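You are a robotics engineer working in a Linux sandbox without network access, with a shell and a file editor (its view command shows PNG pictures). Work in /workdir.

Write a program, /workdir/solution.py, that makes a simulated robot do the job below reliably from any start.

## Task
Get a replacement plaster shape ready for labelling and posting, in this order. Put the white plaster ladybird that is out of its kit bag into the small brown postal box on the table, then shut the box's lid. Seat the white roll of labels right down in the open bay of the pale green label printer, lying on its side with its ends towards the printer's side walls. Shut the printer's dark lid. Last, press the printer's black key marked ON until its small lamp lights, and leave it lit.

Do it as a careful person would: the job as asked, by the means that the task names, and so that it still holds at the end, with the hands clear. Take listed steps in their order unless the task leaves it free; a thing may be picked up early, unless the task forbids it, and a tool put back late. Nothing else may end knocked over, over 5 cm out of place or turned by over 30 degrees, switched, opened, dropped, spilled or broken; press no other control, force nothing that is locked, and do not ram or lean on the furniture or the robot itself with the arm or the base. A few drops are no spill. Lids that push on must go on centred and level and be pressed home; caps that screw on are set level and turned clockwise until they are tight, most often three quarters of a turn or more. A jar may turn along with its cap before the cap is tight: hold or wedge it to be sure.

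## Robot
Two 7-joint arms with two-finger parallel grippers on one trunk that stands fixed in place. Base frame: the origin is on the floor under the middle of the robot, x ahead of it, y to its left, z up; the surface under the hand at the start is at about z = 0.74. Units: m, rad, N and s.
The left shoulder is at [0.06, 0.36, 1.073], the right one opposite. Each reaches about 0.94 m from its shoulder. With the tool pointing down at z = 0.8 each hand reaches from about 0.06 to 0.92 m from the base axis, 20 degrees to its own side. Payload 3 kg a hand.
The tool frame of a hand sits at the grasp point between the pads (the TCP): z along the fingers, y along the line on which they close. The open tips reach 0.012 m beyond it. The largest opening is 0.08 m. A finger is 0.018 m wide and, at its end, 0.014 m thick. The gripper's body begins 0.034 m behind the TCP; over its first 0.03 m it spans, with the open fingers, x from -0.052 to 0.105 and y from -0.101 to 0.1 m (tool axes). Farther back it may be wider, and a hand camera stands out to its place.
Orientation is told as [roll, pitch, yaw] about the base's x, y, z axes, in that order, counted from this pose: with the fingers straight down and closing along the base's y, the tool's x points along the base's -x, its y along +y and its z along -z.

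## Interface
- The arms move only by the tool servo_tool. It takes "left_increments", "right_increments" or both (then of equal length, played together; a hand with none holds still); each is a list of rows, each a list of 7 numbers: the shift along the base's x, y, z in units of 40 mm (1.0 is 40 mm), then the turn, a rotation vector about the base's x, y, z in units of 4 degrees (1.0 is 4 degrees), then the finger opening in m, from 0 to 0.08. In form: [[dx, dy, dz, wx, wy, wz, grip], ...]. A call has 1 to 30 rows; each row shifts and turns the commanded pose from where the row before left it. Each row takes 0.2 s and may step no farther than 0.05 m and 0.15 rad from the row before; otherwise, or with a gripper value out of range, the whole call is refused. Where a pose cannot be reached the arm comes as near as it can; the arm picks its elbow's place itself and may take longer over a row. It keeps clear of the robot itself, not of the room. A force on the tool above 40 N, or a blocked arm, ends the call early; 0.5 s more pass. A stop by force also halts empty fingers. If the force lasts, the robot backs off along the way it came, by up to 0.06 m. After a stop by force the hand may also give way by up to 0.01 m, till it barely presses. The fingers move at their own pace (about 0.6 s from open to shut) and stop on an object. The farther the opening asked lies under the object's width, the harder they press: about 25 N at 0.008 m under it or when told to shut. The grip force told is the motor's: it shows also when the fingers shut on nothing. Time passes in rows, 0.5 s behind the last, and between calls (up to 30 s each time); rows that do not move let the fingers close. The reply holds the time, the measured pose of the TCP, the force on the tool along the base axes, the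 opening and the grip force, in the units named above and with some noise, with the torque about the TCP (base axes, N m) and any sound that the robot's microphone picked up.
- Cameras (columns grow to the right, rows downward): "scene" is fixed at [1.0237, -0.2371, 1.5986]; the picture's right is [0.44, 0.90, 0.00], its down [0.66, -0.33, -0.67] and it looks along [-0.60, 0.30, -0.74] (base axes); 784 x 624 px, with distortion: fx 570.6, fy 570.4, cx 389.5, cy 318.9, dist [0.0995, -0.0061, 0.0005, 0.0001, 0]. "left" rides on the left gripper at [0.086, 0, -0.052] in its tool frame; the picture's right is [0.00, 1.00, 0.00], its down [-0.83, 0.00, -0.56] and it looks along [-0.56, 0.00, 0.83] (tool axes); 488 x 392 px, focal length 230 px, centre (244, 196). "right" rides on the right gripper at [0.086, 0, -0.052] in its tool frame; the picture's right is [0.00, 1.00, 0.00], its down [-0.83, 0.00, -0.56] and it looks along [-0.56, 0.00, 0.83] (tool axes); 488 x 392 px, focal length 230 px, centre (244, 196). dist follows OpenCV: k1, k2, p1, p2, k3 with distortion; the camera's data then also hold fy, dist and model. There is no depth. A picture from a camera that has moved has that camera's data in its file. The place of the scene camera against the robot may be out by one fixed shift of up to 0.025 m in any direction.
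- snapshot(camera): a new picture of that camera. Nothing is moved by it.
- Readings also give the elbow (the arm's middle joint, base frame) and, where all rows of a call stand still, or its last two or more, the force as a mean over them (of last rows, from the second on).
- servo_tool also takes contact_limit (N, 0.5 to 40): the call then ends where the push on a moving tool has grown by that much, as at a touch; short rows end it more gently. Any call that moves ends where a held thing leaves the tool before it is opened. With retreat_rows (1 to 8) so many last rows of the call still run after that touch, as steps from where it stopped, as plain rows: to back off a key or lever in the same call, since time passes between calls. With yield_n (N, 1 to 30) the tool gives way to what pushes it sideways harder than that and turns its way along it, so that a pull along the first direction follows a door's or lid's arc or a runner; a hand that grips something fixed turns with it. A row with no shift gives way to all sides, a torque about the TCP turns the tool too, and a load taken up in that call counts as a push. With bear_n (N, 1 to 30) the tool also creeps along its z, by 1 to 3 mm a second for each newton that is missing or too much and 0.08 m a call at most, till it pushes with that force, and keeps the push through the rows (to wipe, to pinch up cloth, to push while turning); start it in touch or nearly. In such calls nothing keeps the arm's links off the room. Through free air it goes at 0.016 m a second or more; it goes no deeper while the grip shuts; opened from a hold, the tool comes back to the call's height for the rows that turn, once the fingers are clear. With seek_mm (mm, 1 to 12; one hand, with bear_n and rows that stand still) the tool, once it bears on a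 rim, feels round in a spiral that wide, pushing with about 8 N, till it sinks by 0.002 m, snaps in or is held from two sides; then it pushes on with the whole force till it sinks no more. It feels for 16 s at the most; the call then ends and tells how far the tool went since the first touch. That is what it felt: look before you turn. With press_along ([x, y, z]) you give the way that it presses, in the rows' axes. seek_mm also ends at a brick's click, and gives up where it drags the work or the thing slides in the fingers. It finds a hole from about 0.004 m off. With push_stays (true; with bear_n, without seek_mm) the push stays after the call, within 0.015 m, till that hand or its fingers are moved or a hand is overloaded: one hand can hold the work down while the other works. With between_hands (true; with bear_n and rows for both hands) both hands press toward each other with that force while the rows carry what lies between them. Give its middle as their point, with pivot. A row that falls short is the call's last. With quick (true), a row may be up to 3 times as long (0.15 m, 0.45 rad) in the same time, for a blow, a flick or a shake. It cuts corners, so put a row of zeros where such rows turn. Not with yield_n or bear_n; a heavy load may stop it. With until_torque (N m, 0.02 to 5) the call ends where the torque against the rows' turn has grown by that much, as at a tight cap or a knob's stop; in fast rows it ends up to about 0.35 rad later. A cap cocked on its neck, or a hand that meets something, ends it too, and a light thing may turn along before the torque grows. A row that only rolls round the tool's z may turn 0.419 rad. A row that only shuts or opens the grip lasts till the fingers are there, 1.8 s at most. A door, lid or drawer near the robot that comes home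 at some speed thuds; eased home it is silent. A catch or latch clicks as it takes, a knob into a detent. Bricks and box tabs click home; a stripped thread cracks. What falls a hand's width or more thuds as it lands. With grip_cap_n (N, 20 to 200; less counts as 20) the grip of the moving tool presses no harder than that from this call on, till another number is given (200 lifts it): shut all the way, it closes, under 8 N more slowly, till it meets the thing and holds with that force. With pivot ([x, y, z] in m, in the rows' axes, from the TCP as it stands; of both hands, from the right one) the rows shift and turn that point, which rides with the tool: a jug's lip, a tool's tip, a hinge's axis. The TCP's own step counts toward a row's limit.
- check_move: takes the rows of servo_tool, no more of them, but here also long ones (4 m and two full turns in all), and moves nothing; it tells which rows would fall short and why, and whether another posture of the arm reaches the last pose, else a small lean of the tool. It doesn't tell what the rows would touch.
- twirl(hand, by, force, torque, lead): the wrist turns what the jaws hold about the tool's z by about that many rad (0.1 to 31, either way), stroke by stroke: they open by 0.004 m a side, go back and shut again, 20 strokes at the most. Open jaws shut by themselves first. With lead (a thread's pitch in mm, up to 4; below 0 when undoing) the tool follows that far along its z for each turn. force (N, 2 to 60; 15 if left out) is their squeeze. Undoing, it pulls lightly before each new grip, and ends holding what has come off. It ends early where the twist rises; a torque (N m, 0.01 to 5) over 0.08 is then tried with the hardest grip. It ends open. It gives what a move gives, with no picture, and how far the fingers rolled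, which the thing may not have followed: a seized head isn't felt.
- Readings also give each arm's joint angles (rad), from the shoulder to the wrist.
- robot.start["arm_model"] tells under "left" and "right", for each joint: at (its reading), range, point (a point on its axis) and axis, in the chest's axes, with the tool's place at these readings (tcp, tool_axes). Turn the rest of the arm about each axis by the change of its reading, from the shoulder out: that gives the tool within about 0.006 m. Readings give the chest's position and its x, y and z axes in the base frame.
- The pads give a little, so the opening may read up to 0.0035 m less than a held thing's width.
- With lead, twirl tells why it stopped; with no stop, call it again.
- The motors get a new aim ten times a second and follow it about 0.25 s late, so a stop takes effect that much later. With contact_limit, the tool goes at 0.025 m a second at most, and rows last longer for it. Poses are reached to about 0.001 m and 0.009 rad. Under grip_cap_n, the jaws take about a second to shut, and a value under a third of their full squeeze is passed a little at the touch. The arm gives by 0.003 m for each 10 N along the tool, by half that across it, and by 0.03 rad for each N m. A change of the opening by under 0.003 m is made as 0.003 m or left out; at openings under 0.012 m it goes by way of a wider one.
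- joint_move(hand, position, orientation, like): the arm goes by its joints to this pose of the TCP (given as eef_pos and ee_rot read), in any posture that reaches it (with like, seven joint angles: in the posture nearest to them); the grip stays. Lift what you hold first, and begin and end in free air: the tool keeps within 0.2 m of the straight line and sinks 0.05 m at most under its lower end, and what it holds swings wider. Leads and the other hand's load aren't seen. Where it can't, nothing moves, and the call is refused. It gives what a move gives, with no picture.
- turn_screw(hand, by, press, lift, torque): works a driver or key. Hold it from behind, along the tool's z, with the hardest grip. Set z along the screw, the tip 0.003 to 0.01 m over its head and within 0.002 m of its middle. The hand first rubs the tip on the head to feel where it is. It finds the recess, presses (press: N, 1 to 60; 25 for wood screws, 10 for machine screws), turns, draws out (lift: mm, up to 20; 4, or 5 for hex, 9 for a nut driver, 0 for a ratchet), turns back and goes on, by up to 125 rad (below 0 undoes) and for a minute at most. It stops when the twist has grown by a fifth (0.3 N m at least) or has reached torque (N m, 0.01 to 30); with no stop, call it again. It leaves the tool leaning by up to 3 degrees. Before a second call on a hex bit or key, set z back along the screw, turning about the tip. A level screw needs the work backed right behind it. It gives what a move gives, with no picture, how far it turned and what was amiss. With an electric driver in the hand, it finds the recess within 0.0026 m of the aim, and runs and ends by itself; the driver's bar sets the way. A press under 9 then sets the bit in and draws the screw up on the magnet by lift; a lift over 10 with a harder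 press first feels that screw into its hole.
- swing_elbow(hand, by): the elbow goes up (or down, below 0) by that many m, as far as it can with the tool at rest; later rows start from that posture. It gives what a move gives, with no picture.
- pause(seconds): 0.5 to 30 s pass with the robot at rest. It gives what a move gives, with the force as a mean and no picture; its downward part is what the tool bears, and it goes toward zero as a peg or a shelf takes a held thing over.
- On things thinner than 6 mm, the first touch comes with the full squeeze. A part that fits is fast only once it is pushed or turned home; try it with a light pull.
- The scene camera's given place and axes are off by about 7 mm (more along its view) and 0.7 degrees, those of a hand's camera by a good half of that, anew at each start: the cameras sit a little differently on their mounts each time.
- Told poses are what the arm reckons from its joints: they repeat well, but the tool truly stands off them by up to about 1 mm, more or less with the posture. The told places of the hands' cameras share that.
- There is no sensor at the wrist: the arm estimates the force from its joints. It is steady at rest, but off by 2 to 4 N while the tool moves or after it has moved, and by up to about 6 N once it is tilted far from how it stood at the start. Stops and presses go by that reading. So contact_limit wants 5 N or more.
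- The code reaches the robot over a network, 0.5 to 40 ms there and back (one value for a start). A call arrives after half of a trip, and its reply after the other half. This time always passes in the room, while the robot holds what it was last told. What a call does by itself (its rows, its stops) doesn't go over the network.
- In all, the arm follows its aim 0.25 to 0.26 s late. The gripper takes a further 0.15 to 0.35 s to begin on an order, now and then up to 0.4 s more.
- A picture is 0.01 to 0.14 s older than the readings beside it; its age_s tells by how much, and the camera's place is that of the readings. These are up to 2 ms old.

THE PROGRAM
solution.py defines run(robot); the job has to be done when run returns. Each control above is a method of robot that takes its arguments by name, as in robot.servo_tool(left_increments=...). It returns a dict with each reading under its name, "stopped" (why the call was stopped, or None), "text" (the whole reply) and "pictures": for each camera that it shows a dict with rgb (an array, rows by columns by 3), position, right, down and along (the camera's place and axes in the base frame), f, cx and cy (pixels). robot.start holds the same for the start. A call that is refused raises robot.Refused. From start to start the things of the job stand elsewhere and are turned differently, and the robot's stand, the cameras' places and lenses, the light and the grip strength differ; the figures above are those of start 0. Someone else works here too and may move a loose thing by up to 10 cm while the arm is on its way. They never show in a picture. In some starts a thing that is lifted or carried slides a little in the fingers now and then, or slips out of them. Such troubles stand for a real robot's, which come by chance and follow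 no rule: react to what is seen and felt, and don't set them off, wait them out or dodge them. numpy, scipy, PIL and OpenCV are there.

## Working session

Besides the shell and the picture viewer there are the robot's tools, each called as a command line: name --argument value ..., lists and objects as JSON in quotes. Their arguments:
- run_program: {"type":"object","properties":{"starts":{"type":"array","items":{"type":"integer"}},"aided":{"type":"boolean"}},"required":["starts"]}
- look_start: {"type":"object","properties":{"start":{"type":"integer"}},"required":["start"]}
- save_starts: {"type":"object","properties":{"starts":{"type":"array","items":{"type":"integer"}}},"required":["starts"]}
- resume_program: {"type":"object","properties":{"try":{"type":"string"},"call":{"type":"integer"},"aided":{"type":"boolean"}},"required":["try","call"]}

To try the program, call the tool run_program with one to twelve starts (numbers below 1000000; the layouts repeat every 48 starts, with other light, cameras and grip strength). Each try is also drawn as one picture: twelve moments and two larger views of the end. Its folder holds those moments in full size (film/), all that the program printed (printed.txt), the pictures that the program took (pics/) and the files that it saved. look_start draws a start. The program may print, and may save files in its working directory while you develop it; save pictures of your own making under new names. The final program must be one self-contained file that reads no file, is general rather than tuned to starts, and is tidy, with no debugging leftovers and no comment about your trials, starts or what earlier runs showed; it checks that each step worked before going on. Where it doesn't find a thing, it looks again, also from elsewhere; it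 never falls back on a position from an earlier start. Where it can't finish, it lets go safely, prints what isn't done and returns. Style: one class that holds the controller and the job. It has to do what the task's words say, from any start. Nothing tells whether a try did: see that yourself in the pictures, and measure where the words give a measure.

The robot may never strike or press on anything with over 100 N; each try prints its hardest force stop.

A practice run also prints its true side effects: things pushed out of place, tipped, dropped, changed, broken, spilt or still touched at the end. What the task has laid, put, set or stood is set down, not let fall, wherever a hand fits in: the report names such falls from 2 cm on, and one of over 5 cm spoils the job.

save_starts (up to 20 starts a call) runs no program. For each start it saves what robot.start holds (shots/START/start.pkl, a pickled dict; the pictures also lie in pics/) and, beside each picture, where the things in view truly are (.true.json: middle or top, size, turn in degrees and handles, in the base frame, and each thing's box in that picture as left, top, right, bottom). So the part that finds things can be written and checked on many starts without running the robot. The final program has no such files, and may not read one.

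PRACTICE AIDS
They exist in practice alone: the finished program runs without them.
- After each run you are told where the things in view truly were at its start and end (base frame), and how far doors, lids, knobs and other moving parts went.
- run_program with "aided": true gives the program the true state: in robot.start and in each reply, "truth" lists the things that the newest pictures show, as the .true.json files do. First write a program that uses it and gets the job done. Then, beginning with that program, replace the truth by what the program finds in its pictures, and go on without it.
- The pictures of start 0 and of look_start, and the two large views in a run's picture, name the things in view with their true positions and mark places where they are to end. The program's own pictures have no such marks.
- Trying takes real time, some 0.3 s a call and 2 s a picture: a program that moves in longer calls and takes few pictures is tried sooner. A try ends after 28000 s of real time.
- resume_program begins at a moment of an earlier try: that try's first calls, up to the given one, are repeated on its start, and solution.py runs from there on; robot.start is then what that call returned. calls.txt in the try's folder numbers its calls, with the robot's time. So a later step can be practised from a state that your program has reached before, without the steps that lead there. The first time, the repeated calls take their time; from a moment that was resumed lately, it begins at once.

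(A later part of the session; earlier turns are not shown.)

run_program --starts '[57,59,60,62,64,65,66,67,68,69,70,72]' --aided true

```text
start 57: the program ran to its end; ended at 196 s after 93 calls; force stops 0; side effects: none; picture: runs/012_start57/film.png
truly, at the start (base frame, m): plaster ladybird middle [0.642, 0.263, 0.746], turned 162.0 degrees; postal box top [0.328, -0.102, 0.743], turned 35.0 degrees; postal box lid middle [0.262, -0.007, 0.845], turned to 130.0 degrees (shut 0.0, open 130.0); label roll middle [0.691, 0.118, 0.764], turned -111.0 degrees; label roll bay top [0.684, -0.189, 0.752], turned -172.0 degrees; printer lid middle [0.691, -0.241, 0.848], turned to 110.0 degrees (shut 0.0, open 110.0); printer power key middle [0.706, -0.13, 0.81], slid to -0.0 (shut 0.0, open 0.002); printer print key middle [0.646, -0.138, 0.81], slid to -0.0 (shut 0.0, open 0.002); label printer middle [0.678, -0.148, 0.775], turned -172.0 degrees; ink pad lid middle [0.726, -0.486, 0.755], turned to -0.0 degrees (shut 0.0, open 165.0)
truly, at the end (base frame, m): postal box lid middle [0.333, -0.109, 0.785], turned to -0.0 degrees (shut 0.0, open 130.0); label roll middle [0.683, -0.18, 0.776], turned -172.0 degrees; printer lid middle [0.685, -0.189, 0.813], turned to -0.0 degrees (shut 0.0, open 110.0); printer power key middle [0.707, -0.13, 0.81], slid to -0.0 (shut 0.0, open 0.002)
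truly, parts that move: postal box lid turns from 0 (shut) to 130 (open) degrees: 130 at the start, -0 to 130 on the way, -0 at the end; printer lid turns from 0 (shut) to 110 (open) degrees: 110 at the start, -0 to 110 on the way, -0 at the end; printer power key slides from 0 (shut) to 2 (open) mm: -0 at the start, -0 to 1.2 on the way, -0 at the end; printer print key slides from 0 (shut) to 2 (open) mm: -0 at the start, -0 to -0 on the way, -0 at the end; ink pad lid turns from 0 (shut) to 165 (open) degrees: -0 at the start, -0 to -0 on the way, -0 at the end; kitchen scale tare button slides from 0 (shut) to 2 (open) mm: -0 at the start, -0 to -0 on the way, -0 at the end; blue paint lid turns from 0 (shut) to 150 (open) degrees: -0 at the start, -0 to -0 on the way, -0 at the end; peach paint lid turns from 0 (shut) to 150 (open) degrees: -0 at the start, -0 to -0 on the way, -0 at the end

start 59: the program ran to its end; ended at 241 s after 116 calls; force stops 0; side effects: none; picture: runs/012_start59/film.png
truly, at the start (base frame, m): plaster ladybird middle [0.881, 0.185, 0.746], turned 2.0 degrees; postal box top [0.634, 0.101, 0.743], turned 60.0 degrees; postal box lid middle [0.534, 0.158, 0.845], turned to 130.0 degrees (shut 0.0, open 130.0); label roll middle [0.831, 0.095, 0.764], turned 44.0 degrees; label roll bay top [0.768, -0.156, 0.752], turned 179.0 degrees; printer lid middle [0.767, -0.208, 0.848], turned to 110.0 degrees (shut 0.0, open 110.0); printer power key middle [0.799, -0.101, 0.81], slid to -0.0 (shut 0.0, open 0.002); printer print key middle [0.739, -0.1, 0.81], slid to -0.0 (shut 0.0, open 0.002); postal box middle [0.634, 0.101, 0.762], turned 60.0 degrees; label printer middle [0.769, -0.114, 0.775], turned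 179.0 degrees
truly, at the end (base frame, m): postal box top [0.634, 0.1, 0.743], turned 60.0 degrees; postal box lid middle [0.641, 0.096, 0.785], turned to -0.0 degrees (shut 0.0, open 130.0); label roll middle [0.77, -0.153, 0.776], turned 179.0 degrees; printer lid middle [0.768, -0.156, 0.813], turned to -0.0 degrees (shut 0.0, open 110.0); printer power key middle [0.799, -0.101, 0.81], slid to -0.0 (shut 0.0, open 0.002)
truly, parts that move: postal box lid turns from 0 (shut) to 130 (open) degrees: 130 at the start, -0 to 130 on the way, -0 at the end; printer lid turns from 0 (shut) to 110 (open) degrees: 110 at the start, -0 to 110 on the way, -0 at the end; printer power key slides from 0 (shut) to 2 (open) mm: -0 at the start, -0 to 1.3 on the way, -0 at the end; printer print key slides from 0 (shut) to 2 (open) mm: -0 at the start, -0 to -0 on the way, -0 at the end; blue paint lid turns from 0 (shut) to 150 (open) degrees: -0 at the start, -0 to -0 on the way, -0 at the end; ink pad lid turns from 0 (shut) to 165 (open) degrees: -0 at the start, -0 to -0 on the way, -0 at the end; pink paint lid turns from 0 (shut) to 150 (open) degrees: -0 at the start, -0 to -0 on the way, -0 at the end; peach paint lid turns from 0 (shut) to 150 (open) degrees: -0 at the start, -0 to -0 on the way, -0 at the end
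  survey again 0.1200 ['search', 'find_things']
  move_roll [0.831 0.096 0.77 ]
  find p25 t188 printer watch/recheck/set_into None  err 0.0 moved 0

start 60: the program ran to its end; ended at 192 s after 97 calls; force stops 0; side effects: none; picture: runs/012_start60/film.png
truly, at the start (base frame, m): plaster ladybird middle [0.691, 0.332, 0.746], turned -11.0 degrees; postal box top [0.433, -0.023, 0.743], turned -8.0 degrees; postal box lid middle [0.449, 0.091, 0.845], turned to 130.0 degrees (shut 0.0, open 130.0); label roll middle [0.538, 0.197, 0.764], turned -178.0 degrees; label roll bay top [0.661, 0.004, 0.752], turned -135.0 degrees; printer lid middle [0.698, -0.034, 0.848], turned to 110.0 degrees (shut 0.0, open 110.0); printer power key middle [0.643, 0.064, 0.81], slid to -0.0 (shut 0.0, open 0.002); printer print key middle [0.601, 0.021, 0.81], slid to -0.0 (shut 0.0, open 0.002); label printer middle [0.632, 0.033, 0.775], turned -135.0 degrees; postal box middle [0.433, -0.023, 0.762], turned -8.0 degrees; rubber stamp middle [0.856, -0.389, 0.779], turned -135.0 degrees; ink pad lid middle [0.762, -0.45, 0.755], turned to -0.0 degrees (shut 0.0, open 165.0); ink pad middle [0.764, -0.453, 0.747], turned -135.0 degrees; mini paint brush middle [0.892, 0.022, 0.742], turned -140.0 degrees; mini paint brush middle [0.873, 0.046, 0.742], turned -132.0 degrees; mini paint brush middle [0.91, -0.002, 0.742], turned -127.0 degrees
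truly, at the end (base frame, m): postal box top [0.434, -0.025, 0.743], turned -8.0 degrees; postal box lid middle [0.433, -0.033, 0.785], turned to -0.0 degrees (shut 0.0, open 130.0); label roll middle [0.538, 0.197, 0.764], turned -178.0 degrees; label roll bay top [0.661, 0.004, 0.752], turned -135.0 degrees; printer lid middle [0.698, -0.034, 0.848], turned to 110.0 degrees (shut 0.0, open 110.0); printer power key middle [0.643, 0.064, 0.81], slid to -0.0 (shut 0.0, open 0.002)
truly, parts that move: postal box lid turns from 0 (shut) to 130 (open) degrees: 130 at the start, -0 to 130 on the way, -0 at the end; printer lid turns from 0 (shut) to 110 (open) degrees: 110 at the start, 110 to 110 on the way, 110 at the end; printer power key slides from 0 (shut) to 2 (open) mm: -0 at the start, -0 to -0 on the way, -0 at the end; printer print key slides from 0 (shut) to 2 (open) mm: -0 at the start, -0 to -0 on the way, -0 at the end; ink pad lid turns from 0 (shut) to 165 (open) degrees: -0 at the start, -0 to -0 on the way, -0 at the end; kitchen scale tare button slides from 0 (shut) to 2 (open) mm: -0 at the start, -0 to -0 on the way, -0 at the end; self-seal flap turns from 0 (shut) to 165 (open) degrees: 0 at the start, 0 to 0 on the way, 0 at the end; pink paint lid turns from 0 (shut) to 150 (open) degrees: -0 at the start, -0 to -0 on the way, -0 at the end
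  lid p14 box 0.0000 -> 6.0000
  find p15 t111 box shut_lid 0.69 [ 0.432 -0.014  6.143] err 8.7 moved 8
  lid p16 box 0.0000 -> 6.0000
  find p17 t127 box shut_lid 0.85 [ 0.439 -0.015  6.167] err 10.3 moved 9
  lid p18 box 0.0000 -> 6.0000
  find p19 t144 box shut_lid 0.77 [ 0.438 -0.016  6.153] err 9.4 moved 8
  lid p20 box 0.0000 -> 6.0000
  find p21 t160 box shut_lid 0.75 [ 0.438 -0.016  6.154] err 8.8 moved 9
  lid p22 box 0.0000 -> 6.0000
  find p23 t177 box shut_lid 0.73 [ 0.433 -0.015  6.143] err 9.1 moved 9
Stopped: the lid of the box is not shut. Not done: shut the box; seat the roll in the printer; shut the printer; switch the printer on.

start 62: the program ran to its end; ended at 206 s after 94 calls; force stops 0; side effects: none; picture: runs/012_start62/film.png
truly, at the start (base frame, m): plaster ladybird middle [0.691, 0.267, 0.746], turned -15.0 degrees; postal box top [0.32, -0.072, 0.743], turned 109.0 degrees; postal box lid middle [0.21, -0.109, 0.845], turned to 130.0 degrees (shut 0.0, open 130.0); label roll middle [0.731, -0.079, 0.764], turned -71.0 degrees; label roll bay top [0.544, -0.042, 0.752], turned 143.0 degrees; printer lid middle [0.512, -0.084, 0.848], turned to 110.0 degrees (shut 0.0, open 110.0); printer power key middle [0.601, -0.016, 0.81], slid to -0.0 (shut 0.0, open 0.002); printer print key middle [0.554, 0.02, 0.81], slid to -0.0 (shut 0.0, open 0.002); label printer middle [0.569, -0.009, 0.775], turned 143.0 degrees
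truly, at the end (base frame, m): postal box top [0.321, -0.072, 0.743], turned 109.0 degrees; postal box lid middle [0.329, -0.069, 0.785], turned to -0.0 degrees (shut 0.0, open 130.0); label roll middle [0.547, -0.039, 0.776], turned -37.0 degrees; printer lid middle [0.544, -0.042, 0.813], turned to -0.0 degrees (shut 0.0, open 110.0); printer power key middle [0.602, -0.016, 0.81], slid to -0.0 (shut 0.0, open 0.002)
truly, parts that move: postal box lid turns from 0 (shut) to 130 (open) degrees: 130 at the start, -0 to 130 on the way, -0 at the end; printer lid turns from 0 (shut) to 110 (open) degrees: 110 at the start, -0 to 110 on the way, -0 at the end; printer power key slides from 0 (shut) to 2 (open) mm: -0 at the start, -0 to 1.2 on the way, -0 at the end; printer print key slides from 0 (shut) to 2 (open) mm: -0 at the start, -0 to -0 on the way, -0 at the end; kitchen scale tare button slides from 0 (shut) to 2 (open) mm: -0 at the start, -0 to -0 on the way, -0 at the end; pink paint lid turns from 0 (shut) to 150 (open) degrees: -0 at the start, -0 to -0 on the way, -0 at the end; blue paint lid turns from 0 (shut) to 150 (open) degrees: -0 at the start, -0 to -0 on the way, -0 at the end; peach paint lid turns from 0 (shut) to 150 (open) degrees: -0 at the start, -0 to -0 on the way, -0 at the end
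  find p18 t143 printer watch/recheck/set_into None  err 0.0 moved 0

start 64: the program ran to its end; ended at 196 s after 91 calls; force stops 0; side effects: none; picture: runs/012_start64/film.png
truly, at the start (base frame, m): plaster ladybird middle [0.65, 0.216, 0.746], turned -160.0 degrees; postal box top [0.455, -0.078, 0.743], turned 26.0 degrees; postal box lid middle [0.405, 0.026, 0.845], turned to 130.0 degrees (shut 0.0, open 130.0); label roll middle [0.756, 0.245, 0.764], turned 132.0 degrees; label roll bay top [0.639, -0.013, 0.752], turned 86.0 degrees; printer lid middle [0.586, -0.01, 0.848], turned to 110.0 degrees (shut 0.0, open 110.0); printer power key middle [0.692, -0.047, 0.81], slid to -0.0 (shut 0.0, open 0.002); postal box middle [0.455, -0.078, 0.762], turned 26.0 degrees; printer print key middle [0.696, 0.013, 0.81], slid to -0.0 (shut 0.0, open 0.002); label printer middle [0.68, -0.016, 0.775], turned 86.0 degrees; pink paint lid middle [0.759, 0.443, 0.756], turned to -0.0 degrees (shut 0.0, open 150.0)
truly, at the end (base frame, m): postal box top [0.456, -0.079, 0.743], turned 26.0 degrees; postal box lid middle [0.459, -0.087, 0.785], turned to -0.0 degrees (shut 0.0, open 130.0); label roll middle [0.633, -0.014, 0.776], turned -94.0 degrees; printer lid middle [0.639, -0.013, 0.813], turned to -0.0 degrees (shut 0.0, open 110.0); printer power key middle [0.692, -0.047, 0.81], slid to -0.0 (shut 0.0, open 0.002)
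truly, parts that move: postal box lid turns from 0 (shut) to 130 (open) degrees: 130 at the start, -0 to 130 on the way, -0 at the end; printer lid turns from 0 (shut) to 110 (open) degrees: 110 at the start, -0 to 110 on the way, -0 at the end; printer power key slides from 0 (shut) to 2 (open) mm: -0 at the start, -0 to 1.2 on the way, -0 at the end; printer print key slides from 0 (shut) to 2 (open) mm: -0 at the start, -0 to -0 on the way, -0 at the end; pink paint lid turns from 0 (shut) to 150 (open) degrees: -0 at the start, -0 to -0 on the way, -0 at the end; blue paint lid turns from 0 (shut) to 150 (open) degrees: -0 at the start, -0 to -0 on the way, -0 at the end; peach paint lid turns from 0 (shut) to 150 (open) degrees: -0 at the start, -0 to -0 on the way, -0 at the end; kitchen scale tare button slides from 0 (shut) to 2 (open) mm: -0 at the start, -0 to -0 on the way, -0 at the end

start 65: the program ran to its end; ended at 201 s after 97 calls; force stops 0; side effects: none; picture: runs/012_start65/film.png
truly, at the start (base frame, m): plaster ladybird middle [0.84, 0.176, 0.746], turned 63.0 degrees; postal box top [0.419, -0.2, 0.743], turned 163.0 degrees; postal box lid middle [0.386, -0.31, 0.845], turned to 130.0 degrees (shut 0.0, open 130.0); label roll middle [0.745, 0.147, 0.764], turned -159.0 degrees; label roll bay top [0.538, 0.017, 0.752], turned 120.0 degrees; printer lid middle [0.493, -0.009, 0.848], turned to 110.0 degrees (shut 0.0, open 110.0); printer power key middle [0.601, 0.019, 0.81], slid to -0.0 (shut 0.0, open 0.002); printer print key middle [0.571, 0.071, 0.81], slid to -0.0 (shut 0.0, open 0.002); postal box middle [0.419, -0.2, 0.762], turned 163.0 degrees; label printer middle [0.574, 0.038, 0.775],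 turned 120.0 degrees
truly, at the end (base frame, m): postal box top [0.421, -0.196, 0.743], turned 163.0 degrees; postal box lid middle [0.423, -0.188, 0.785], turned to -0.0 degrees (shut 0.0, open 130.0); printer lid middle [0.538, 0.017, 0.813], turned to -0.0 degrees (shut 0.0, open 110.0); printer power key middle [0.601, 0.018, 0.81], slid to -0.0 (shut 0.0, open 0.002)
truly, parts that move: postal box lid turns from 0 (shut) to 130 (open) degrees: 130 at the start, -0 to 130 on the way, -0 at the end; printer lid turns from 0 (shut) to 110 (open) degrees: 110 at the start, -0 to 110 on the way, -0 at the end; printer power key slides from 0 (shut) to 2 (open) mm: -0 at the start, -0 to 1.2 on the way, -0 at the end; printer print key slides from 0 (shut) to 2 (open) mm: -0 at the start, -0 to -0 on the way, -0 at the end; blue paint lid turns from 0 (shut) to 150 (open) degrees: -0 at the start, -0 to -0 on the way, -0 at the end; peach paint lid turns from 0 (shut) to 150 (open) degrees: -0 at the start, -0 to -0 on the way, -0 at the end; crimson paint lid turns from 0 (shut) to 150 (open) degrees: -0 at the start, -0 to -0 on the way, -0 at the end; self-seal flap turns from 0 (shut) to 165 (open) degrees: 0 at the start, 0 to 0 on the way, 0 at the end
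  find p8 t61 ladybird watch/recheck/pick 0.99 [ 0.858  0.132 -0.   ] err 3.2 moved 47
  find p9 t62 ladybird watch/recheck/pick 0.88 [ 0.878  0.087 -0.   ] err 1.1 moved 49

start 66: the program ran to its end; ended at 206 s after 108 calls; force stops 0; side effects: none; picture: runs/012_start66/film.png
truly, at the start (base frame, m): plaster ladybird middle [0.747, 0.228, 0.746], turned 102.0 degrees; postal box top [0.494, -0.148, 0.743], turned 88.0 degrees; postal box lid middle [0.378, -0.144, 0.845], turned to 130.0 degrees (shut 0.0, open 130.0); label roll middle [0.898, 0.113, 0.764], turned 12.0 degrees; label roll bay top [0.705, 0.03, 0.752], turned -11.0 degrees; printer lid middle [0.715, 0.081, 0.848], turned to 110.0 degrees (shut 0.0, open 110.0); printer power key middle [0.666, -0.019, 0.81], slid to -0.0 (shut 0.0, open 0.002); postal box middle [0.494, -0.148, 0.762], turned 88.0 degrees; printer print key middle [0.725, -0.03, 0.81], slid to -0.0 (shut 0.0, open 0.002); label printer middle [0.698, -0.011, 0.775], turned -11.0 degrees
truly, at the end (base frame, m): postal box top [0.498, -0.149, 0.743], turned 88.0 degrees; postal box lid middle [0.506, -0.149, 0.785], turned to -0.0 degrees (shut 0.0, open 130.0); printer lid middle [0.713, 0.028, 0.813], turned to -0.0 degrees (shut 0.0, open 110.0); printer power key middle [0.672, -0.02, 0.81], slid to -0.0 (shut 0.0, open 0.002)
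truly, parts that move: postal box lid turns from 0 (shut) to 130 (open) degrees: 130 at the start, -0 to 130 on the way, -0 at the end; printer lid turns from 0 (shut) to 110 (open) degrees: 110 at the start, -0 to 110 on the way, -0 at the end; printer power key slides from 0 (shut) to 2 (open) mm: -0 at the start, -0 to 1.2 on the way, -0 at the end; printer print key slides from 0 (shut) to 2 (open) mm: -0 at the start, -0 to -0 on the way, -0 at the end; blue paint lid turns from 0 (shut) to 150 (open) degrees: -0 at the start, -0 to -0 on the way, -0 at the end; peach paint lid turns from 0 (shut) to 150 (open) degrees: -0 at the start, -0 to -0 on the way, -0 at the end; self-seal flap turns from 0 (shut) to 165 (open) degrees: 0 at the start, 0 to 0 on the way, 0 at the end; pink paint lid turns from 0 (shut) to 150 (open) degrees: -0 at the start, -0 to -0 on the way, -0 at the end
  move_roll [0.894 0.112 0.189]
  STOP t123 ['close_on', 'pick'] stopped in row 7 (left hand): the arm was blocked (forearm on something outside); the commanded pose is now th [ 0.888  0.112  0.781 -0.027 -0.201 -0.428]
  find p23 t154 printer watch/recheck/set_into None  err 0.0 moved 0

start 67: the program ran to its end; ended at 200 s after 92 calls; force stops 0; side effects: none; picture: runs/012_start67/film.png
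truly, at the start (base frame, m): plaster ladybird middle [0.814, 0.184, 0.746], turned -115.0 degrees; postal box top [0.585, -0.018, 0.743], turned 65.0 degrees; postal box lid middle [0.48, 0.031, 0.845], turned to 130.0 degrees (shut 0.0, open 130.0); label roll middle [0.764, 0.074, 0.764], turned 77.0 degrees; label roll bay top [0.737, -0.121, 0.752], turned -57.0 degrees; printer lid middle [0.782, -0.093, 0.848], turned to 110.0 degrees (shut 0.0, open 110.0); printer power key middle [0.675, -0.126, 0.81], slid to -0.0 (shut 0.0, open 0.002); printer print key middle [0.707, -0.176, 0.81], slid to -0.0 (shut 0.0, open 0.002); label printer middle [0.702, -0.144, 0.775], turned -57.0 degrees; postal box middle [0.585, -0.018, 0.762], turned 65.0 degrees
truly, at the end (base frame, m): postal box lid middle [0.594, -0.022, 0.785], turned to -0.0 degrees (shut 0.0, open 130.0); label roll middle [0.741, -0.12, 0.776], turned 122.0 degrees; printer lid middle [0.738, -0.121, 0.813], turned to -0.0 degrees (shut 0.0, open 110.0); printer power key middle [0.675, -0.126, 0.81], slid to -0.0 (shut 0.0, open 0.002)
truly, parts that move: postal box lid turns from 0 (shut) to 130 (open) degrees: 130 at the start, -0 to 130 on the way, -0 at the end; printer lid turns from 0 (shut) to 110 (open) degrees: 110 at the start, -0 to 110 on the way, -0 at the end; printer power key slides from 0 (shut) to 2 (open) mm: -0 at the start, -0 to 1.1 on the way, -0 at the end; printer print key slides from 0 (shut) to 2 (open) mm: -0 at the start, -0 to -0 on the way, -0 at the end; blue paint lid turns from 0 (shut) to 150 (open) degrees: -0 at the start, -0 to -0 on the way, -0 at the end; self-seal flap turns from 0 (shut) to 165 (open) degrees: 0 at the start, 0 to 0 on the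 way, 0 at the end; kitchen scale tare button slides from 0 (shut) to 2 (open) mm: -0 at the start, -0 to -0 on the way, -0 at the end; peach paint lid turns from 0 (shut) to 150 (open) degrees: -0 at the start, -0 to -0 on the way, -0 at the end

start 68: the program ran to its end; ended at 181 s after 92 calls; force stops 0; side effects: none; picture: runs/012_start68/film.png
truly, at the start (base frame, m): plaster ladybird middle [0.777, 0.34, 0.746], turned 126.0 degrees; postal box top [0.542, -0.06, 0.743], turned -151.0 degrees; postal box lid middle [0.598, -0.161, 0.845], turned to 130.0 degrees (shut 0.0, open 130.0); label roll middle [0.737, 0.245, 0.764], turned 81.0 degrees; label roll bay top [0.62, 0.143, 0.752], turned 36.0 degrees; printer lid middle [0.59, 0.186, 0.848], turned to 110.0 degrees (shut 0.0, open 110.0); printer power key middle [0.628, 0.081, 0.81], slid to -0.0 (shut 0.0, open 0.002); printer print key middle [0.677, 0.116, 0.81], slid to -0.0 (shut 0.0, open 0.002); label printer middle [0.645, 0.11, 0.775], turned 36.0 degrees; postal box middle [0.542, -0.06, 0.762], turned -151.0 degrees
truly, at the end (base frame, m): postal box top [0.541, -0.057, 0.743], turned -151.0 degrees; postal box lid middle [0.537, -0.049, 0.785], turned to -0.0 degrees (shut 0.0, open 130.0); printer lid middle [0.62, 0.144, 0.813], turned to -0.0 degrees (shut 0.0, open 110.0); printer power key middle [0.628, 0.081, 0.81], slid to -0.0 (shut 0.0, open 0.002)
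truly, parts that move: postal box lid turns from 0 (shut) to 130 (open) degrees: 130 at the start, -0 to 130 on the way, -0 at the end; printer lid turns from 0 (shut) to 110 (open) degrees: 110 at the start, -0 to 110 on the way, -0 at the end; printer power key slides from 0 (shut) to 2 (open) mm: -0 at the start, -0 to 1.1 on the way, -0 at the end; printer print key slides from 0 (shut) to 2 (open) mm: -0 at the start, -0 to -0 on the way, -0 at the end; ink pad lid turns from 0 (shut) to 165 (open) degrees: -0 at the start, -0 to -0 on the way, -0 at the end; blue paint lid turns from 0 (shut) to 150 (open) degrees: -0 at the start, -0 to -0 on the way, -0 at the end; peach paint lid turns from 0 (shut) to 150 (open) degrees: -0 at the start, -0 to -0 on the way, -0 at the end; crimson paint lid turns from 0 (shut) to 150 (open) degrees: -0 at the start, -0 to -0 on the way, -0 at the end
  lid p5 printer 110.0000 -> 106.0000
  find p19 t132 printer watch/recheck/set_into None  err 0.0 moved 0

start 69: the program ran to its end; ended at 260 s after 130 calls; force stops 0; side effects: none; picture: runs/012_start69/film.png
truly, at the start (base frame, m): plaster ladybird middle [0.559, 0.295, 0.746], turned 39.0 degrees; postal box top [0.365, -0.125, 0.743], turned -5.0 degrees; postal box lid middle [0.375, -0.01, 0.845], turned to 130.0 degrees (shut 0.0, open 130.0); label roll middle [0.631, 0.211, 0.764], turned 166.0 degrees; label roll bay top [0.747, 0.054, 0.752], turned -36.0 degrees; printer lid middle [0.777, 0.097, 0.848], turned to 110.0 degrees (shut 0.0, open 110.0); printer power key middle [0.69, 0.027, 0.81], slid to -0.0 (shut 0.0, open 0.002); blue paint lid middle [0.479, 0.397, 0.774], turned to -0.0 degrees (shut 0.0, open 150.0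); large dotted plaster heart middle [0.513, 0.409, 0.765], turned -89.0 degrees; self-seal flap middle [0.567, 0.425, 0.767], turned to 0.0 degrees (shut 0.0, open 165.0); printer print key middle [0.739, -0.008, 0.81], slid to -0.0 (shut 0.0, open 0.002); lips painting kit middle [0.514, 0.422, 0.767], turned -87.0 degrees; crimson and blue paint strip middle [0.481, 0.414, 0.766], turned -93.0 degrees; crimson paint lid middle [0.481, 0.431, 0.774], turned to -0.0 degrees (shut 0.0, open 150.0); plaster swirl heart middle [0.567, 0.4, 0.747], turned -89.0 degrees; mini paint brush middle [0.685, 0.2, 0.742], turned -87.0 degrees
truly, at the end (base frame, m): postal box top [0.366, -0.128, 0.743], turned -5.0 degrees; postal box lid middle [0.365, -0.137, 0.785], turned to -0.0 degrees (shut 0.0, open 130.0); printer lid middle [0.747, 0.054, 0.813], turned to -0.0 degrees (shut 0.0, open 110.0); printer power key middle [0.69, 0.027, 0.81], slid to -0.0 (shut 0.0, open 0.002); lilac paint lid middle [0.349, 0.486, 0.774], turned to -0.0 degrees (shut 0.0, open 150.0); magenta paint lid middle [0.351, 0.521, 0.774], turned to -0.0 degrees (shut 0.0, open 150.0); green paint lid middle [0.473, 0.49, 0.774], turned to -0.0 degrees (shut 0.0, open 150.0); frame painting kit middle [0.384, 0.506, 0.767], turned -91.0 degrees; self-seal flap middle [0.438, 0.505, 0.767], turned to 0.0 degrees (shut 0.0, open 165.0); plaster heart frame middle [0.384, 0.507, 0.765], turned -89.0 degrees; crimson paint lid middle [0.481, 0.431, 0.774], turned to -0.0 degrees (shut 0.0, open 150.0); plaster clasp heart middle [0.417, 0.52, 0.765], turned -89.0 degrees; magenta and lilac paint strip middle [0.35, 0.504, 0.766], turned -93.0 degrees; blue paint lid middle [0.479, 0.397, 0.774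], turned to -0.0 degrees (shut 0.0, open 150.0); lilac and green paint strip middle [0.473, 0.508, 0.766], turned -89.0 degrees; mini paint brush middle [0.386, 0.541, 0.761], turned -178.0 degrees
truly, parts that move: postal box lid turns from 0 (shut) to 130 (open) degrees: 130 at the start, -0 to 130 on the way, -0 at the end; printer lid turns from 0 (shut) to 110 (open) degrees: 110 at the start, -0 to 110 on the way, -0 at the end; printer power key slides from 0 (shut) to 2 (open) mm: -0 at the start, -0 to 1.3 on the way, -0 at the end; blue paint lid turns from 0 (shut) to 150 (open) degrees: -0 at the start, -0 to -0 on the way, -0 at the end; self-seal flap turns from 0 (shut) to 165 (open) degrees: 0 at the start, 0 to 0 on the way, 0 at the end; printer print key slides from 0 (shut) to 2 (open) mm: -0 at the start, -0 to -0 on the way, -0 at the end; crimson paint lid turns from 0 (shut) to 150 (open) degrees: -0 at the start, -0 to -0 on the way, -0 at the end; lilac paint lid turns from 0 (shut) to 150 (open) degrees: -0 at the start, -0 to -0 on the way, -0 at the end
  lid p14 box 0.0000 -> 6.0000
  find p15 t123 box shut_lid 0.70 [ 0.369 -0.117  6.207] err 10.4 moved 7
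  lid p16 box 0.0000 -> 6.0000
  find p17 t138 box shut_lid 0.69 [ 0.369 -0.118  6.206] err 10.1 moved 6
  lid p18 box 0.0000 -> 6.0000
  find p19 t155 box shut_lid 0.71 [ 0.369 -0.118  6.209] err 9.6 moved 7
  lid p20 box 0.0000 -> 6.0000
  find p21 t170 box shut_lid 0.80 [ 0.371 -0.118  6.231] err 11.5 moved 7

start 70: the program ran to its end; ended at 196 s after 94 calls; force stops 0; side effects: none; picture: runs/012_start70/film.png
truly, at the start (base frame, m): plaster ladybird middle [0.597, 0.276, 0.746], turned 106.0 degrees; postal box top [0.469, -0.108, 0.743], turned -173.0 degrees; postal box lid middle [0.482, -0.223, 0.845], turned to 130.0 degrees (shut 0.0, open 130.0); label roll middle [0.725, 0.26, 0.764], turned 146.0 degrees; label roll bay top [0.717, 0.098, 0.752], turned -31.0 degrees; printer lid middle [0.745, 0.143, 0.848], turned to 110.0 degrees (shut 0.0, open 110.0); printer power key middle [0.663, 0.067, 0.81], slid to -0.0 (shut 0.0, open 0.002); red and pink paint strip middle [0.774, 0.454, 0.748], turned -142.0 degrees; plaster heart ring middle [0.795, 0.426, 0.747], turned -134.0 degrees; ring painting kit middle [0.799, 0.432, 0.749], turned -137.0 degrees; self-seal flap middle [0.834, 0.392, 0.749], turned to 0.0 degrees (shut 0.0, open 165.0); ornate plaster heart middle [0.828, 0.427, 0.747], turned -134.0 degrees; printer print key middle [0.714, 0.035, 0.81], slid to -0.0 (shut 0.0, open 0.002); postal box middle [0.469, -0.108, 0.762], turned -173.0 degrees; red and peach paint strip middle [0.851, 0.377, 0.748], turned -142.0 degrees; mini paint brush middle [0.828, 0.459, 0.743], turned 131.0 degrees
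truly, at the end (base frame, m): postal box top [0.469, -0.107, 0.743], turned -173.0 degrees; postal box lid middle [0.468, -0.099, 0.785], turned to -0.0 degrees (shut 0.0, open 130.0); printer lid middle [0.718, 0.098, 0.813], turned to -0.0 degrees (shut 0.0, open 110.0); printer power key middle [0.663, 0.067, 0.81], slid to -0.0 (shut 0.0, open 0.002)
truly, parts that move: postal box lid turns from 0 (shut) to 130 (open) degrees: 130 at the start, -0 to 130 on the way, -0 at the end; printer lid turns from 0 (shut) to 110 (open) degrees: 110 at the start, -0 to 110 on the way, -0 at the end; printer power key slides from 0 (shut) to 2 (open) mm: -0 at the start, -0 to 1.2 on the way, -0 at the end; self-seal flap turns from 0 (shut) to 165 (open) degrees: 0 at the start, 0 to 0 on the way, 0 at the end; printer print key slides from 0 (shut) to 2 (open) mm: -0 at the start, -0 to -0 on the way, -0 at the end; pink paint lid turns from 0 (shut) to 150 (open) degrees: -0 at the start, -0 to -0 on the way, -0 at the end; red paint lid turns from 0 (shut) to 150 (open) degrees: -0 at the start, -0 to -0 on the way, -0 at the end; ink pad lid turns from 0 (shut) to 165 (open) degrees: -0 at the start, -0 to -0 on the way, -0 at the end

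start 72: the program ran to its end; ended at 180 s after 92 calls; force stops 0; side effects: none; picture: runs/012_start72/film.png
truly, at the start (base frame, m): plaster ladybird middle [0.836, 0.224, 0.746], turned 177.0 degrees; postal box top [0.424, -0.035, 0.743], turned -171.0 degrees; postal box lid middle [0.442, -0.148, 0.845], turned to 130.0 degrees (shut 0.0, open 130.0); label roll middle [0.721, 0.318, 0.764], turned 25.0 degrees; label roll bay top [0.738, 0.153, 0.752], turned 32.0 degrees; printer lid middle [0.71, 0.197, 0.848], turned to 110.0 degrees (shut 0.0, open 110.0); printer power key middle [0.741, 0.09, 0.81], slid to -0.0 (shut 0.0, open 0.002); postal box middle [0.424, -0.035, 0.762], turned -171.0 degrees; pink paint lid middle [0.794, 0.478, 0.756], turned to -0.0 degrees (shut 0.0, open 150.0); printer print key middle [0.792, 0.122, 0.81], slid to -0.0 (shut 0.0, open 0.002); label printer middle [0.76, 0.118, 0.775], turned 32.0 degrees
truly, at the end (base frame, m): postal box lid middle [0.422, -0.023, 0.785], turned to -0.0 degrees (shut 0.0, open 130.0); label roll middle [0.741, 0.147, 0.776], turned 32.0 degrees; printer lid middle [0.738, 0.153, 0.813], turned to -0.0 degrees (shut 0.0, open 110.0); printer power key middle [0.742, 0.09, 0.81], slid to -0.0 (shut 0.0, open 0.002)
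truly, parts that move: postal box lid turns from 0 (shut) to 130 (open) degrees: 130 at the start, -0 to 130 on the way, -0 at the end; printer lid turns from 0 (shut) to 110 (open) degrees: 110 at the start, 0 to 110 on the way, -0 at the end; printer power key slides from 0 (shut) to 2 (open) mm: -0 at the start, -0 to 1.2 on the way, -0 at the end; pink paint lid turns from 0 (shut) to 150 (open) degrees: -0 at the start, -0 to -0 on the way, -0 at the end; printer print key slides from 0 (shut) to 2 (open) mm: -0 at the start, -0 to -0 on the way, -0 at the end; ink pad lid turns from 0 (shut) to 165 (open) degrees: -0 at the start, -0 to -0 on the way, -0 at the end; blue paint lid turns from 0 (shut) to 150 (open) degrees: -0 at the start, -0 to -0 on the way, -0 at the end; peach paint lid turns from 0 (shut) to 150 (open) degrees: -0 at the start, -0 to -0 on the way, -0 at the end
  lid p5 printer 110.0000 -> 106.0000
  find p19 t129 printer watch/recheck/set_into None  err 0.0 moved 0
```

```bash
cd /workdir && ls && wc -l part_*.py dev.py && cat part_geo.py
```

```text
__pycache__
base.py
build.sh
dev.py
job.py
part_geo.py
part_job.py
part_vis.py
pics
runs
shots
solution.py
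solution_backup1.py
start0
tools
v
  288 part_geo.py
  692 part_job.py
  326 part_vis.py
   51 dev.py
 1357 total
"""Pack the plaster ladybird, load the label printer and switch it on.

The place of a thing on the table is [x, y, yaw].  The pose of a tool is
[x, y, z, yaw, lean_x, lean_y]: fingers down, turned by yaw, then leant by a
level rotation vector.  A solid is a cuboid: (centre, half sizes, axes).
"""
import itertools
from types import SimpleNamespace

import cv2
import numpy as np
from scipy.spatial.transform import Rotation

TABLE = 0.74
UP = np.array([0.0, 0.0, 1.0])
DEG = np.pi / 180

# ---------------------------------------------------------------- the robot
HANDS = ("left", "right")
SHOULDER = {"left": np.array([0.06, 0.36, 1.073]), "right": np.array([0.06, -0.36, 1.073])}
REST = {"left": np.array([0.40, 0.47, 1.12, 0.3, 0, 0]), "right": np.array([0.40, -0.47, 1.12, -0.3, 0, 0])}
WRIST_TURN = {"left": (-3.40, 1.85), "right": (-1.85, 3.40)}
WRIST_REACH = 0.711
UPPER_ARM, FOREARM, ARM_RADIUS = 0.3266, 0.3928, 0.06
FINGERS_DOWN = np.diag([-1.0, 1.0, -1.0])
OPEN, TIP, PAD = 0.08, 0.012, 0.009
CAMERA_PLACE = np.array([0.086, 0.0, -0.052])
CAMERA_AXES = np.array([[0, 1, 0], [-0.827, 0, -0.562], [-0.562, 0, 0.827]]).T
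FREE, LOADED, NEAR, CREEP = 0.04, 0.02, 0.008, 0.001    # metres a row
HOVER = 0.05

# --------------------------------------------------------------- the things
# Box and printer: the origin lies under the middle of the hollow, y points to the hinge.
BOX_FLOOR = 0.004
RIM, BAY_FLOOR = 0.070, 0.012
ON_KEY, GO_KEY, LAMP = np.array([[-0.03, -0.055, 0.072], [0.03, -0.055, 0.072], [0, -0.055, 0.0705]])
KEY_RADIUS = 0.009
ROLL_LENGTH, ROLL_RADIUS = 0.064, 0.0235
ROLL_DEPTH = TIP + ROLL_RADIUS - 0.007    # from the TCP to the roll's axis, held by the edge of its ends
LADYBIRD_RADIUS = 0.0183
VIEW_POINTS = {"box": [0, 0.01, 0.045], "printer": [0, -0.03, RIM], "roll": [0, 0, 0.047], "ladybird": [0, 0, 0.013]}
VIEW_HEIGHTS = {"box": 0.27, "printer": 0.22, "roll": 0.2, "ladybird": 0.2}
# Of each hollow: how far off its middle a thing lies inside, its floor, the height from which the hand goes in,
# between which heights over the planned one the hand must land, and the opening with which it lets go.
HOLLOWS = {
    "box": SimpleNamespace(size=(0.07, 0.06), floor=BOX_FLOOR, hover=0.075, landing=(-0.0055, 0.015), opening=0.05),
    "printer": SimpleNamespace(size=(0.025, 0.02), floor=BAY_FLOOR, hover=0.06, landing=(-0.0035, 0.004), opening=0.074),
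}
LIDS = {
    "box": SimpleNamespace(hinge=np.array([0, 0.0675, 0.047]), length=0.137, face=0.001, open=130 * DEG,
                           push_radius=0.118, push_sides=(0.0, -0.025, 0.025)),
    "printer": SimpleNamespace(hinge=np.array([0, 0.039, 0.072]), length=0.072, face=0.003, open=110 * DEG,
                               push_radius=0.056, push_sides=(-0.037, 0.037)),
}


# ----------------------------------------------------------------- geometry
def rotation(vector):
    return cv2.Rodrigues(np.array(vector, float))[0]


def turn(yaw):
    c, s = np.cos(yaw), np.sin(yaw)
    return np.array([[c, -s, 0], [s, c, 0], [0, 0, 1]])


def wrap(angle, period=2 * np.pi):
    return (angle + period / 2) % period - period / 2


def unit(vectors):
    return vectors / np.maximum(np.linalg.norm(vectors, axis=-1, keepdims=True), 1e-9)


def degrees(*angles):
    """The angles, given in degrees, and their negatives."""
    return np.unique([*angles, *(-a for a in angles)]) * DEG


def origin_of(place):
    return np.array([place[0], place[1], TABLE])


def on_table(place, points):
    """Points of a thing's own frame in the base frame."""
    return np.asarray(points) @ turn(place[2]).T + origin_of(place)


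def place_change(kind, old, new):
    """About how far the parts of a thing move from one place to another."""
    swing = wrap(new[2] - old[2], np.pi if kind == "roll" else 2 * np.pi) * (kind != "ladybird")
    return np.linalg.norm([*(new[:2] - old[:2]), 0.04 * swing])


def tool_axes(pose):
    return rotation([pose[4], pose[5], 0]) @ turn(pose[3]) @ FINGERS_DOWN


def tool_pose(position, axes, near_yaw=0.0):
    z = axes[:, 2]
    lean = unit(np.array([z[1], -z[0], 0])) * np.arccos(np.clip(-z[2], -1, 1))
    level = rotation(-lean) @ axes @ FINGERS_DOWN
    yaw = near_yaw + wrap(np.arctan2(level[1, 0], level[0, 0]) - near_yaw)
    return np.array([*position, yaw, lean[0], lean[1]])


def nodded(yaw, nod, cant=0.0):
    """Tool axes leant about the closing line (nod > 0 lifts the camera), then about the level line across it."""
    return turn(yaw) @ rotation([cant, 0, 0]) @ rotation([0, nod, 0]) @ FINGERS_DOWN


def shifted(pose, shift):
    return pose + np.array([*shift, 0, 0, 0])


def raised(pose, height):
    return shifted(pose, height * UP)


def backed(pose, distance):
    return shifted(pose, -distance * tool_axes(pose)[:, 2])


def between(poses, step, turn_step):
    """Poses along the straight lines through the given ones, without the first."""
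    out = []
    for a, b in zip(poses, poses[1:]):
        swing = abs(b[3] - a[3]) + np.linalg.norm(b[4:] - a[4:])
        count = max(1, int(np.ceil(max(np.linalg.norm(b[:3] - a[:3]) / step, swing / turn_step))))
        out += [a + (b - a) * k / count for k in range(1, count + 1)]
    return out


def cuboid(x0, x1, y0, y1, z0, z1):
    low, high = np.array([x0, y0, z0]), np.array([x1, y1, z1])
    return (low + high) / 2, np.abs(high - low) / 2, np.eye(3)


def placed(solids, axes, origin):
    return [(axes @ centre + origin, half, axes @ own) for centre, half, own in solids]


def surface(solids, spacing):
    """Points on the faces of the solids, their corners included."""
    out = []
    for centre, half, axes in solids:
        lines = [np.linspace(-h, h, int(np.ceil(2 * h / spacing)) + 1) for h in half]
        grid = np.stack(np.meshgrid(*lines), -1).reshape(-1, 3)
        out.append(grid[(np.abs(grid) > half - 1e-9).any(1)] @ axes.T + centre)
    return np.vstack(out)


def gap_to(points, solids):
    """The least distance of each point from the solids."""
    gaps = [np.linalg.norm(np.maximum(np.abs((points - centre) @ axes) - half, 0), axis=1)
            for centre, half, axes in solids]
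    return np.min(gaps, axis=0)


def gap_to_line(points, a, b):
    along = np.clip((points - a) @ (b - a) / ((b - a) @ (b - a)), 0, 1)
    return np.linalg.norm(points - a - along[:, None] * (b - a), axis=1)


def hidden(points, eye, solids, margin):
    """Which points the solids, grown by margin, hide from the eye."""
    covered = np.zeros(len(points), bool)
    for centre, half, axes in solids:
        start, way = (eye - centre) @ axes, (points - eye) @ axes
        size = np.maximum(half + margin, 1e-5)
        way = np.where(np.abs(way) < 1e-9, 1e-9, way)
        a, b = (-size - start) / way, (size - start) / way
        enter, leave = np.minimum(a, b).max(1), np.maximum(a, b).min(1)
        covered |= (enter < leave) & (leave > 0) & (enter < 1)
    return covered


def rings(radii, levels, count=24):
    """Level ellipses with the given pairs of half axes."""
    t = np.linspace(0, 2 * np.pi, count, endpoint=False)
    return np.vstack([np.c_[a * np.cos(t), b * np.sin(t), np.full(count, z)] for (a, b), z in zip(radii, levels)])


# ------------------------------------------------------------------- shapes
PALM = [cuboid(-0.022, 0.022, -0.104, 0.104, -0.060, -0.034), cuboid(-0.033, 0.033, -0.107, 0.107, -0.110, -0.060),
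        cuboid(-0.053, -0.020, -0.016, 0.016, -0.082, -0.034), cuboid(0.068, 0.108, -0.018, 0.018, -0.080, -0.035),
        cuboid(0.030, 0.075, -0.008, 0.008, -0.098, -0.060), cuboid(-0.040, 0.040, -0.096, 0.096, -0.150, -0.105),
        cuboid(-0.045, 0.045, -0.045, 0.045, -0.280, -0.100)]
PALM_CORNERS = surface(PALM, 1.0)


def fingers(opening):
    parts = [(PAD, 0.0, 0.014, -0.007, TIP), (0.0105, 0.006, 0.021, -0.018, -0.007),
             (0.0105, 0.0, 0.027, -0.036, -0.018)]
    return [cuboid(-x, x, side * (opening / 2 + y0), side * (opening / 2 + y1), z0, z1)
            for x, y0, y1, z0, z1 in parts for side in (-1, 1)]


def lid_axes(angle):
    """Columns: along the hinge, from the free edge to the hinge, out of the outer face."""
    return rotation([-angle, 0, 0])


def lid_solids(kind, angle):
    lid = LIDS[kind]
    if kind == "box":
        parts = [cuboid(-0.08, 0.08, -lid.length, 0, -0.001, lid.face),
                 cuboid(-0.075, 0.075, -0.131, -0.129, -0.019, 0)]
    else:
        parts = [cuboid(-0.052, 0.052, -lid.length, 0, 0, lid.face),
                 cuboid(-0.02, 0.02, -0.072, -0.064, lid.face, 0.009)]
    return placed(parts, lid_axes(angle), lid.hinge)


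BODIES = {
    "box": [cuboid(-0.08, 0.08, -0.0675, 0.0675, 0, BOX_FLOOR),
            cuboid(-0.08, 0.08, -0.0675, -0.065, 0, 0.045), cuboid(-0.08, 0.08, 0.065, 0.0675, 0, 0.045),
            cuboid(-0.08, -0.0775, -0.0675, 0.0675, 0, 0.045), cuboid(0.0775, 0.08, -0.0675, 0.0675, 0, 0.045)],
    "printer": [cuboid(-0.052, 0.052, -0.073, 0.04, 0, BAY_FLOOR), cuboid(-0.052, 0.052, -0.073, -0.033, 0, RIM),
                cuboid(-0.052, -0.044, -0.033, 0.04, 0, RIM), cuboid(0.044, 0.052, -0.033, 0.04, 0, RIM),
                cuboid(-0.052, 0.052, 0.033, 0.04, 0, RIM), cuboid(-0.022, 0.022, -0.123, -0.073, 0, 0.022)],
}
ROLL_HULL = (rings([(ROLL_RADIUS, ROLL_RADIUS)] * 5, np.linspace(-0.5, 0.5, 5) * ROLL_LENGTH, 32)[:, [2, 0, 1]]
             + ROLL_RADIUS * UP)
HULLS = {
    "roll": ROLL_HULL,
    "ladybird": rings(np.outer([1, 0.98, 0.84, 0.5], [LADYBIRD_RADIUS] * 2), [0, 0.005, 0.010, 0.013]),
}


def solids_of(kind, place, lid=None):
    """Where the parts of the box or the printer are; without the lid if no angle is given for it."""
    parts = BODIES[kind] + ([] if lid is None else lid_solids(kind, lid))
    return placed(parts, turn(place[2]), origin_of(place))


def arm_shape(hand, pose):
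    """Wrist centre, elbow (taken as up), the wrist's distance from the shoulder and the last joint's turn."""
    axes = tool_axes(pose)
    z, ahead = axes[:, 2], -axes[:, 0]
    foot = pose[:3] - 0.207 * z
    forearm = unit(foot - SHOULDER[hand])
    for _ in range(2):
        out = unit(forearm - (forearm @ z) * z)
        wrist = foot - 0.088 * out
        reach = np.linalg.norm(wrist - SHOULDER[hand])
        line = unit(wrist - SHOULDER[hand])
        along = (reach ** 2 + UPPER_ARM ** 2 - FOREARM ** 2) / (2 * reach)
        rise = np.sqrt(max(UPPER_ARM ** 2 - along ** 2, 0))
        elbow = SHOULDER[hand] + along * line + rise * unit(UP - line[2] * line)
        forearm = unit(wrist - elbow)
    plain = pose[3] - np.arctan2(line[1], line[0])
    twist = plain + wrap(np.arctan2(-np.cross(out, ahead) @ z, out @ ahead) - plain)
    return wrist, elbow, reach, twist


def clearance(hand, pose, solids, points):
    """The least gap between the points and the arm with these solids on its tool."""
    if not len(points):
        return np.inf
    axes = tool_axes(pose)
    wrist, elbow, _, _ = arm_shape(hand, pose)
    gap = min(gap_to_line(points, wrist, elbow).min(),
              gap_to_line(points, wrist, pose[:3] - 0.207 * axes[:, 2]).min()) - ARM_RADIUS
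    near = points[np.linalg.norm(points - pose[:3], axis=1) < 0.24]
    return min(gap, gap_to((near - pose[:3]) @ axes, solids).min()) if len(near) else gap


def with_turns(hand, position, axes):
    """The poses with these axes that the last joint can take: none, one or two."""
    bearing = position - SHOULDER[hand]
    pose = tool_pose(position, axes, np.arctan2(bearing[1], bearing[0]))
    twist = arm_shape(hand, pose)[3]
    low, high = WRIST_TURN[hand]
    return [pose + [0, 0, 0, k, 0, 0] for k in (0, -2 * np.pi, 2 * np.pi) if low < twist + k < high]


def cheapest(options, extra_cost):
    """The option whose cost plus extra_cost (costly to work out, inf if ruled out) is least, or None."""
    best = None
    for option in sorted(options, key=lambda o: o.cost):
        if best is not None and option.cost >= best.total:
            break
        option.total = option.cost + extra_cost(option)
        if option.total < (np.inf if best is None else best.total):
            best = option
    return best
```

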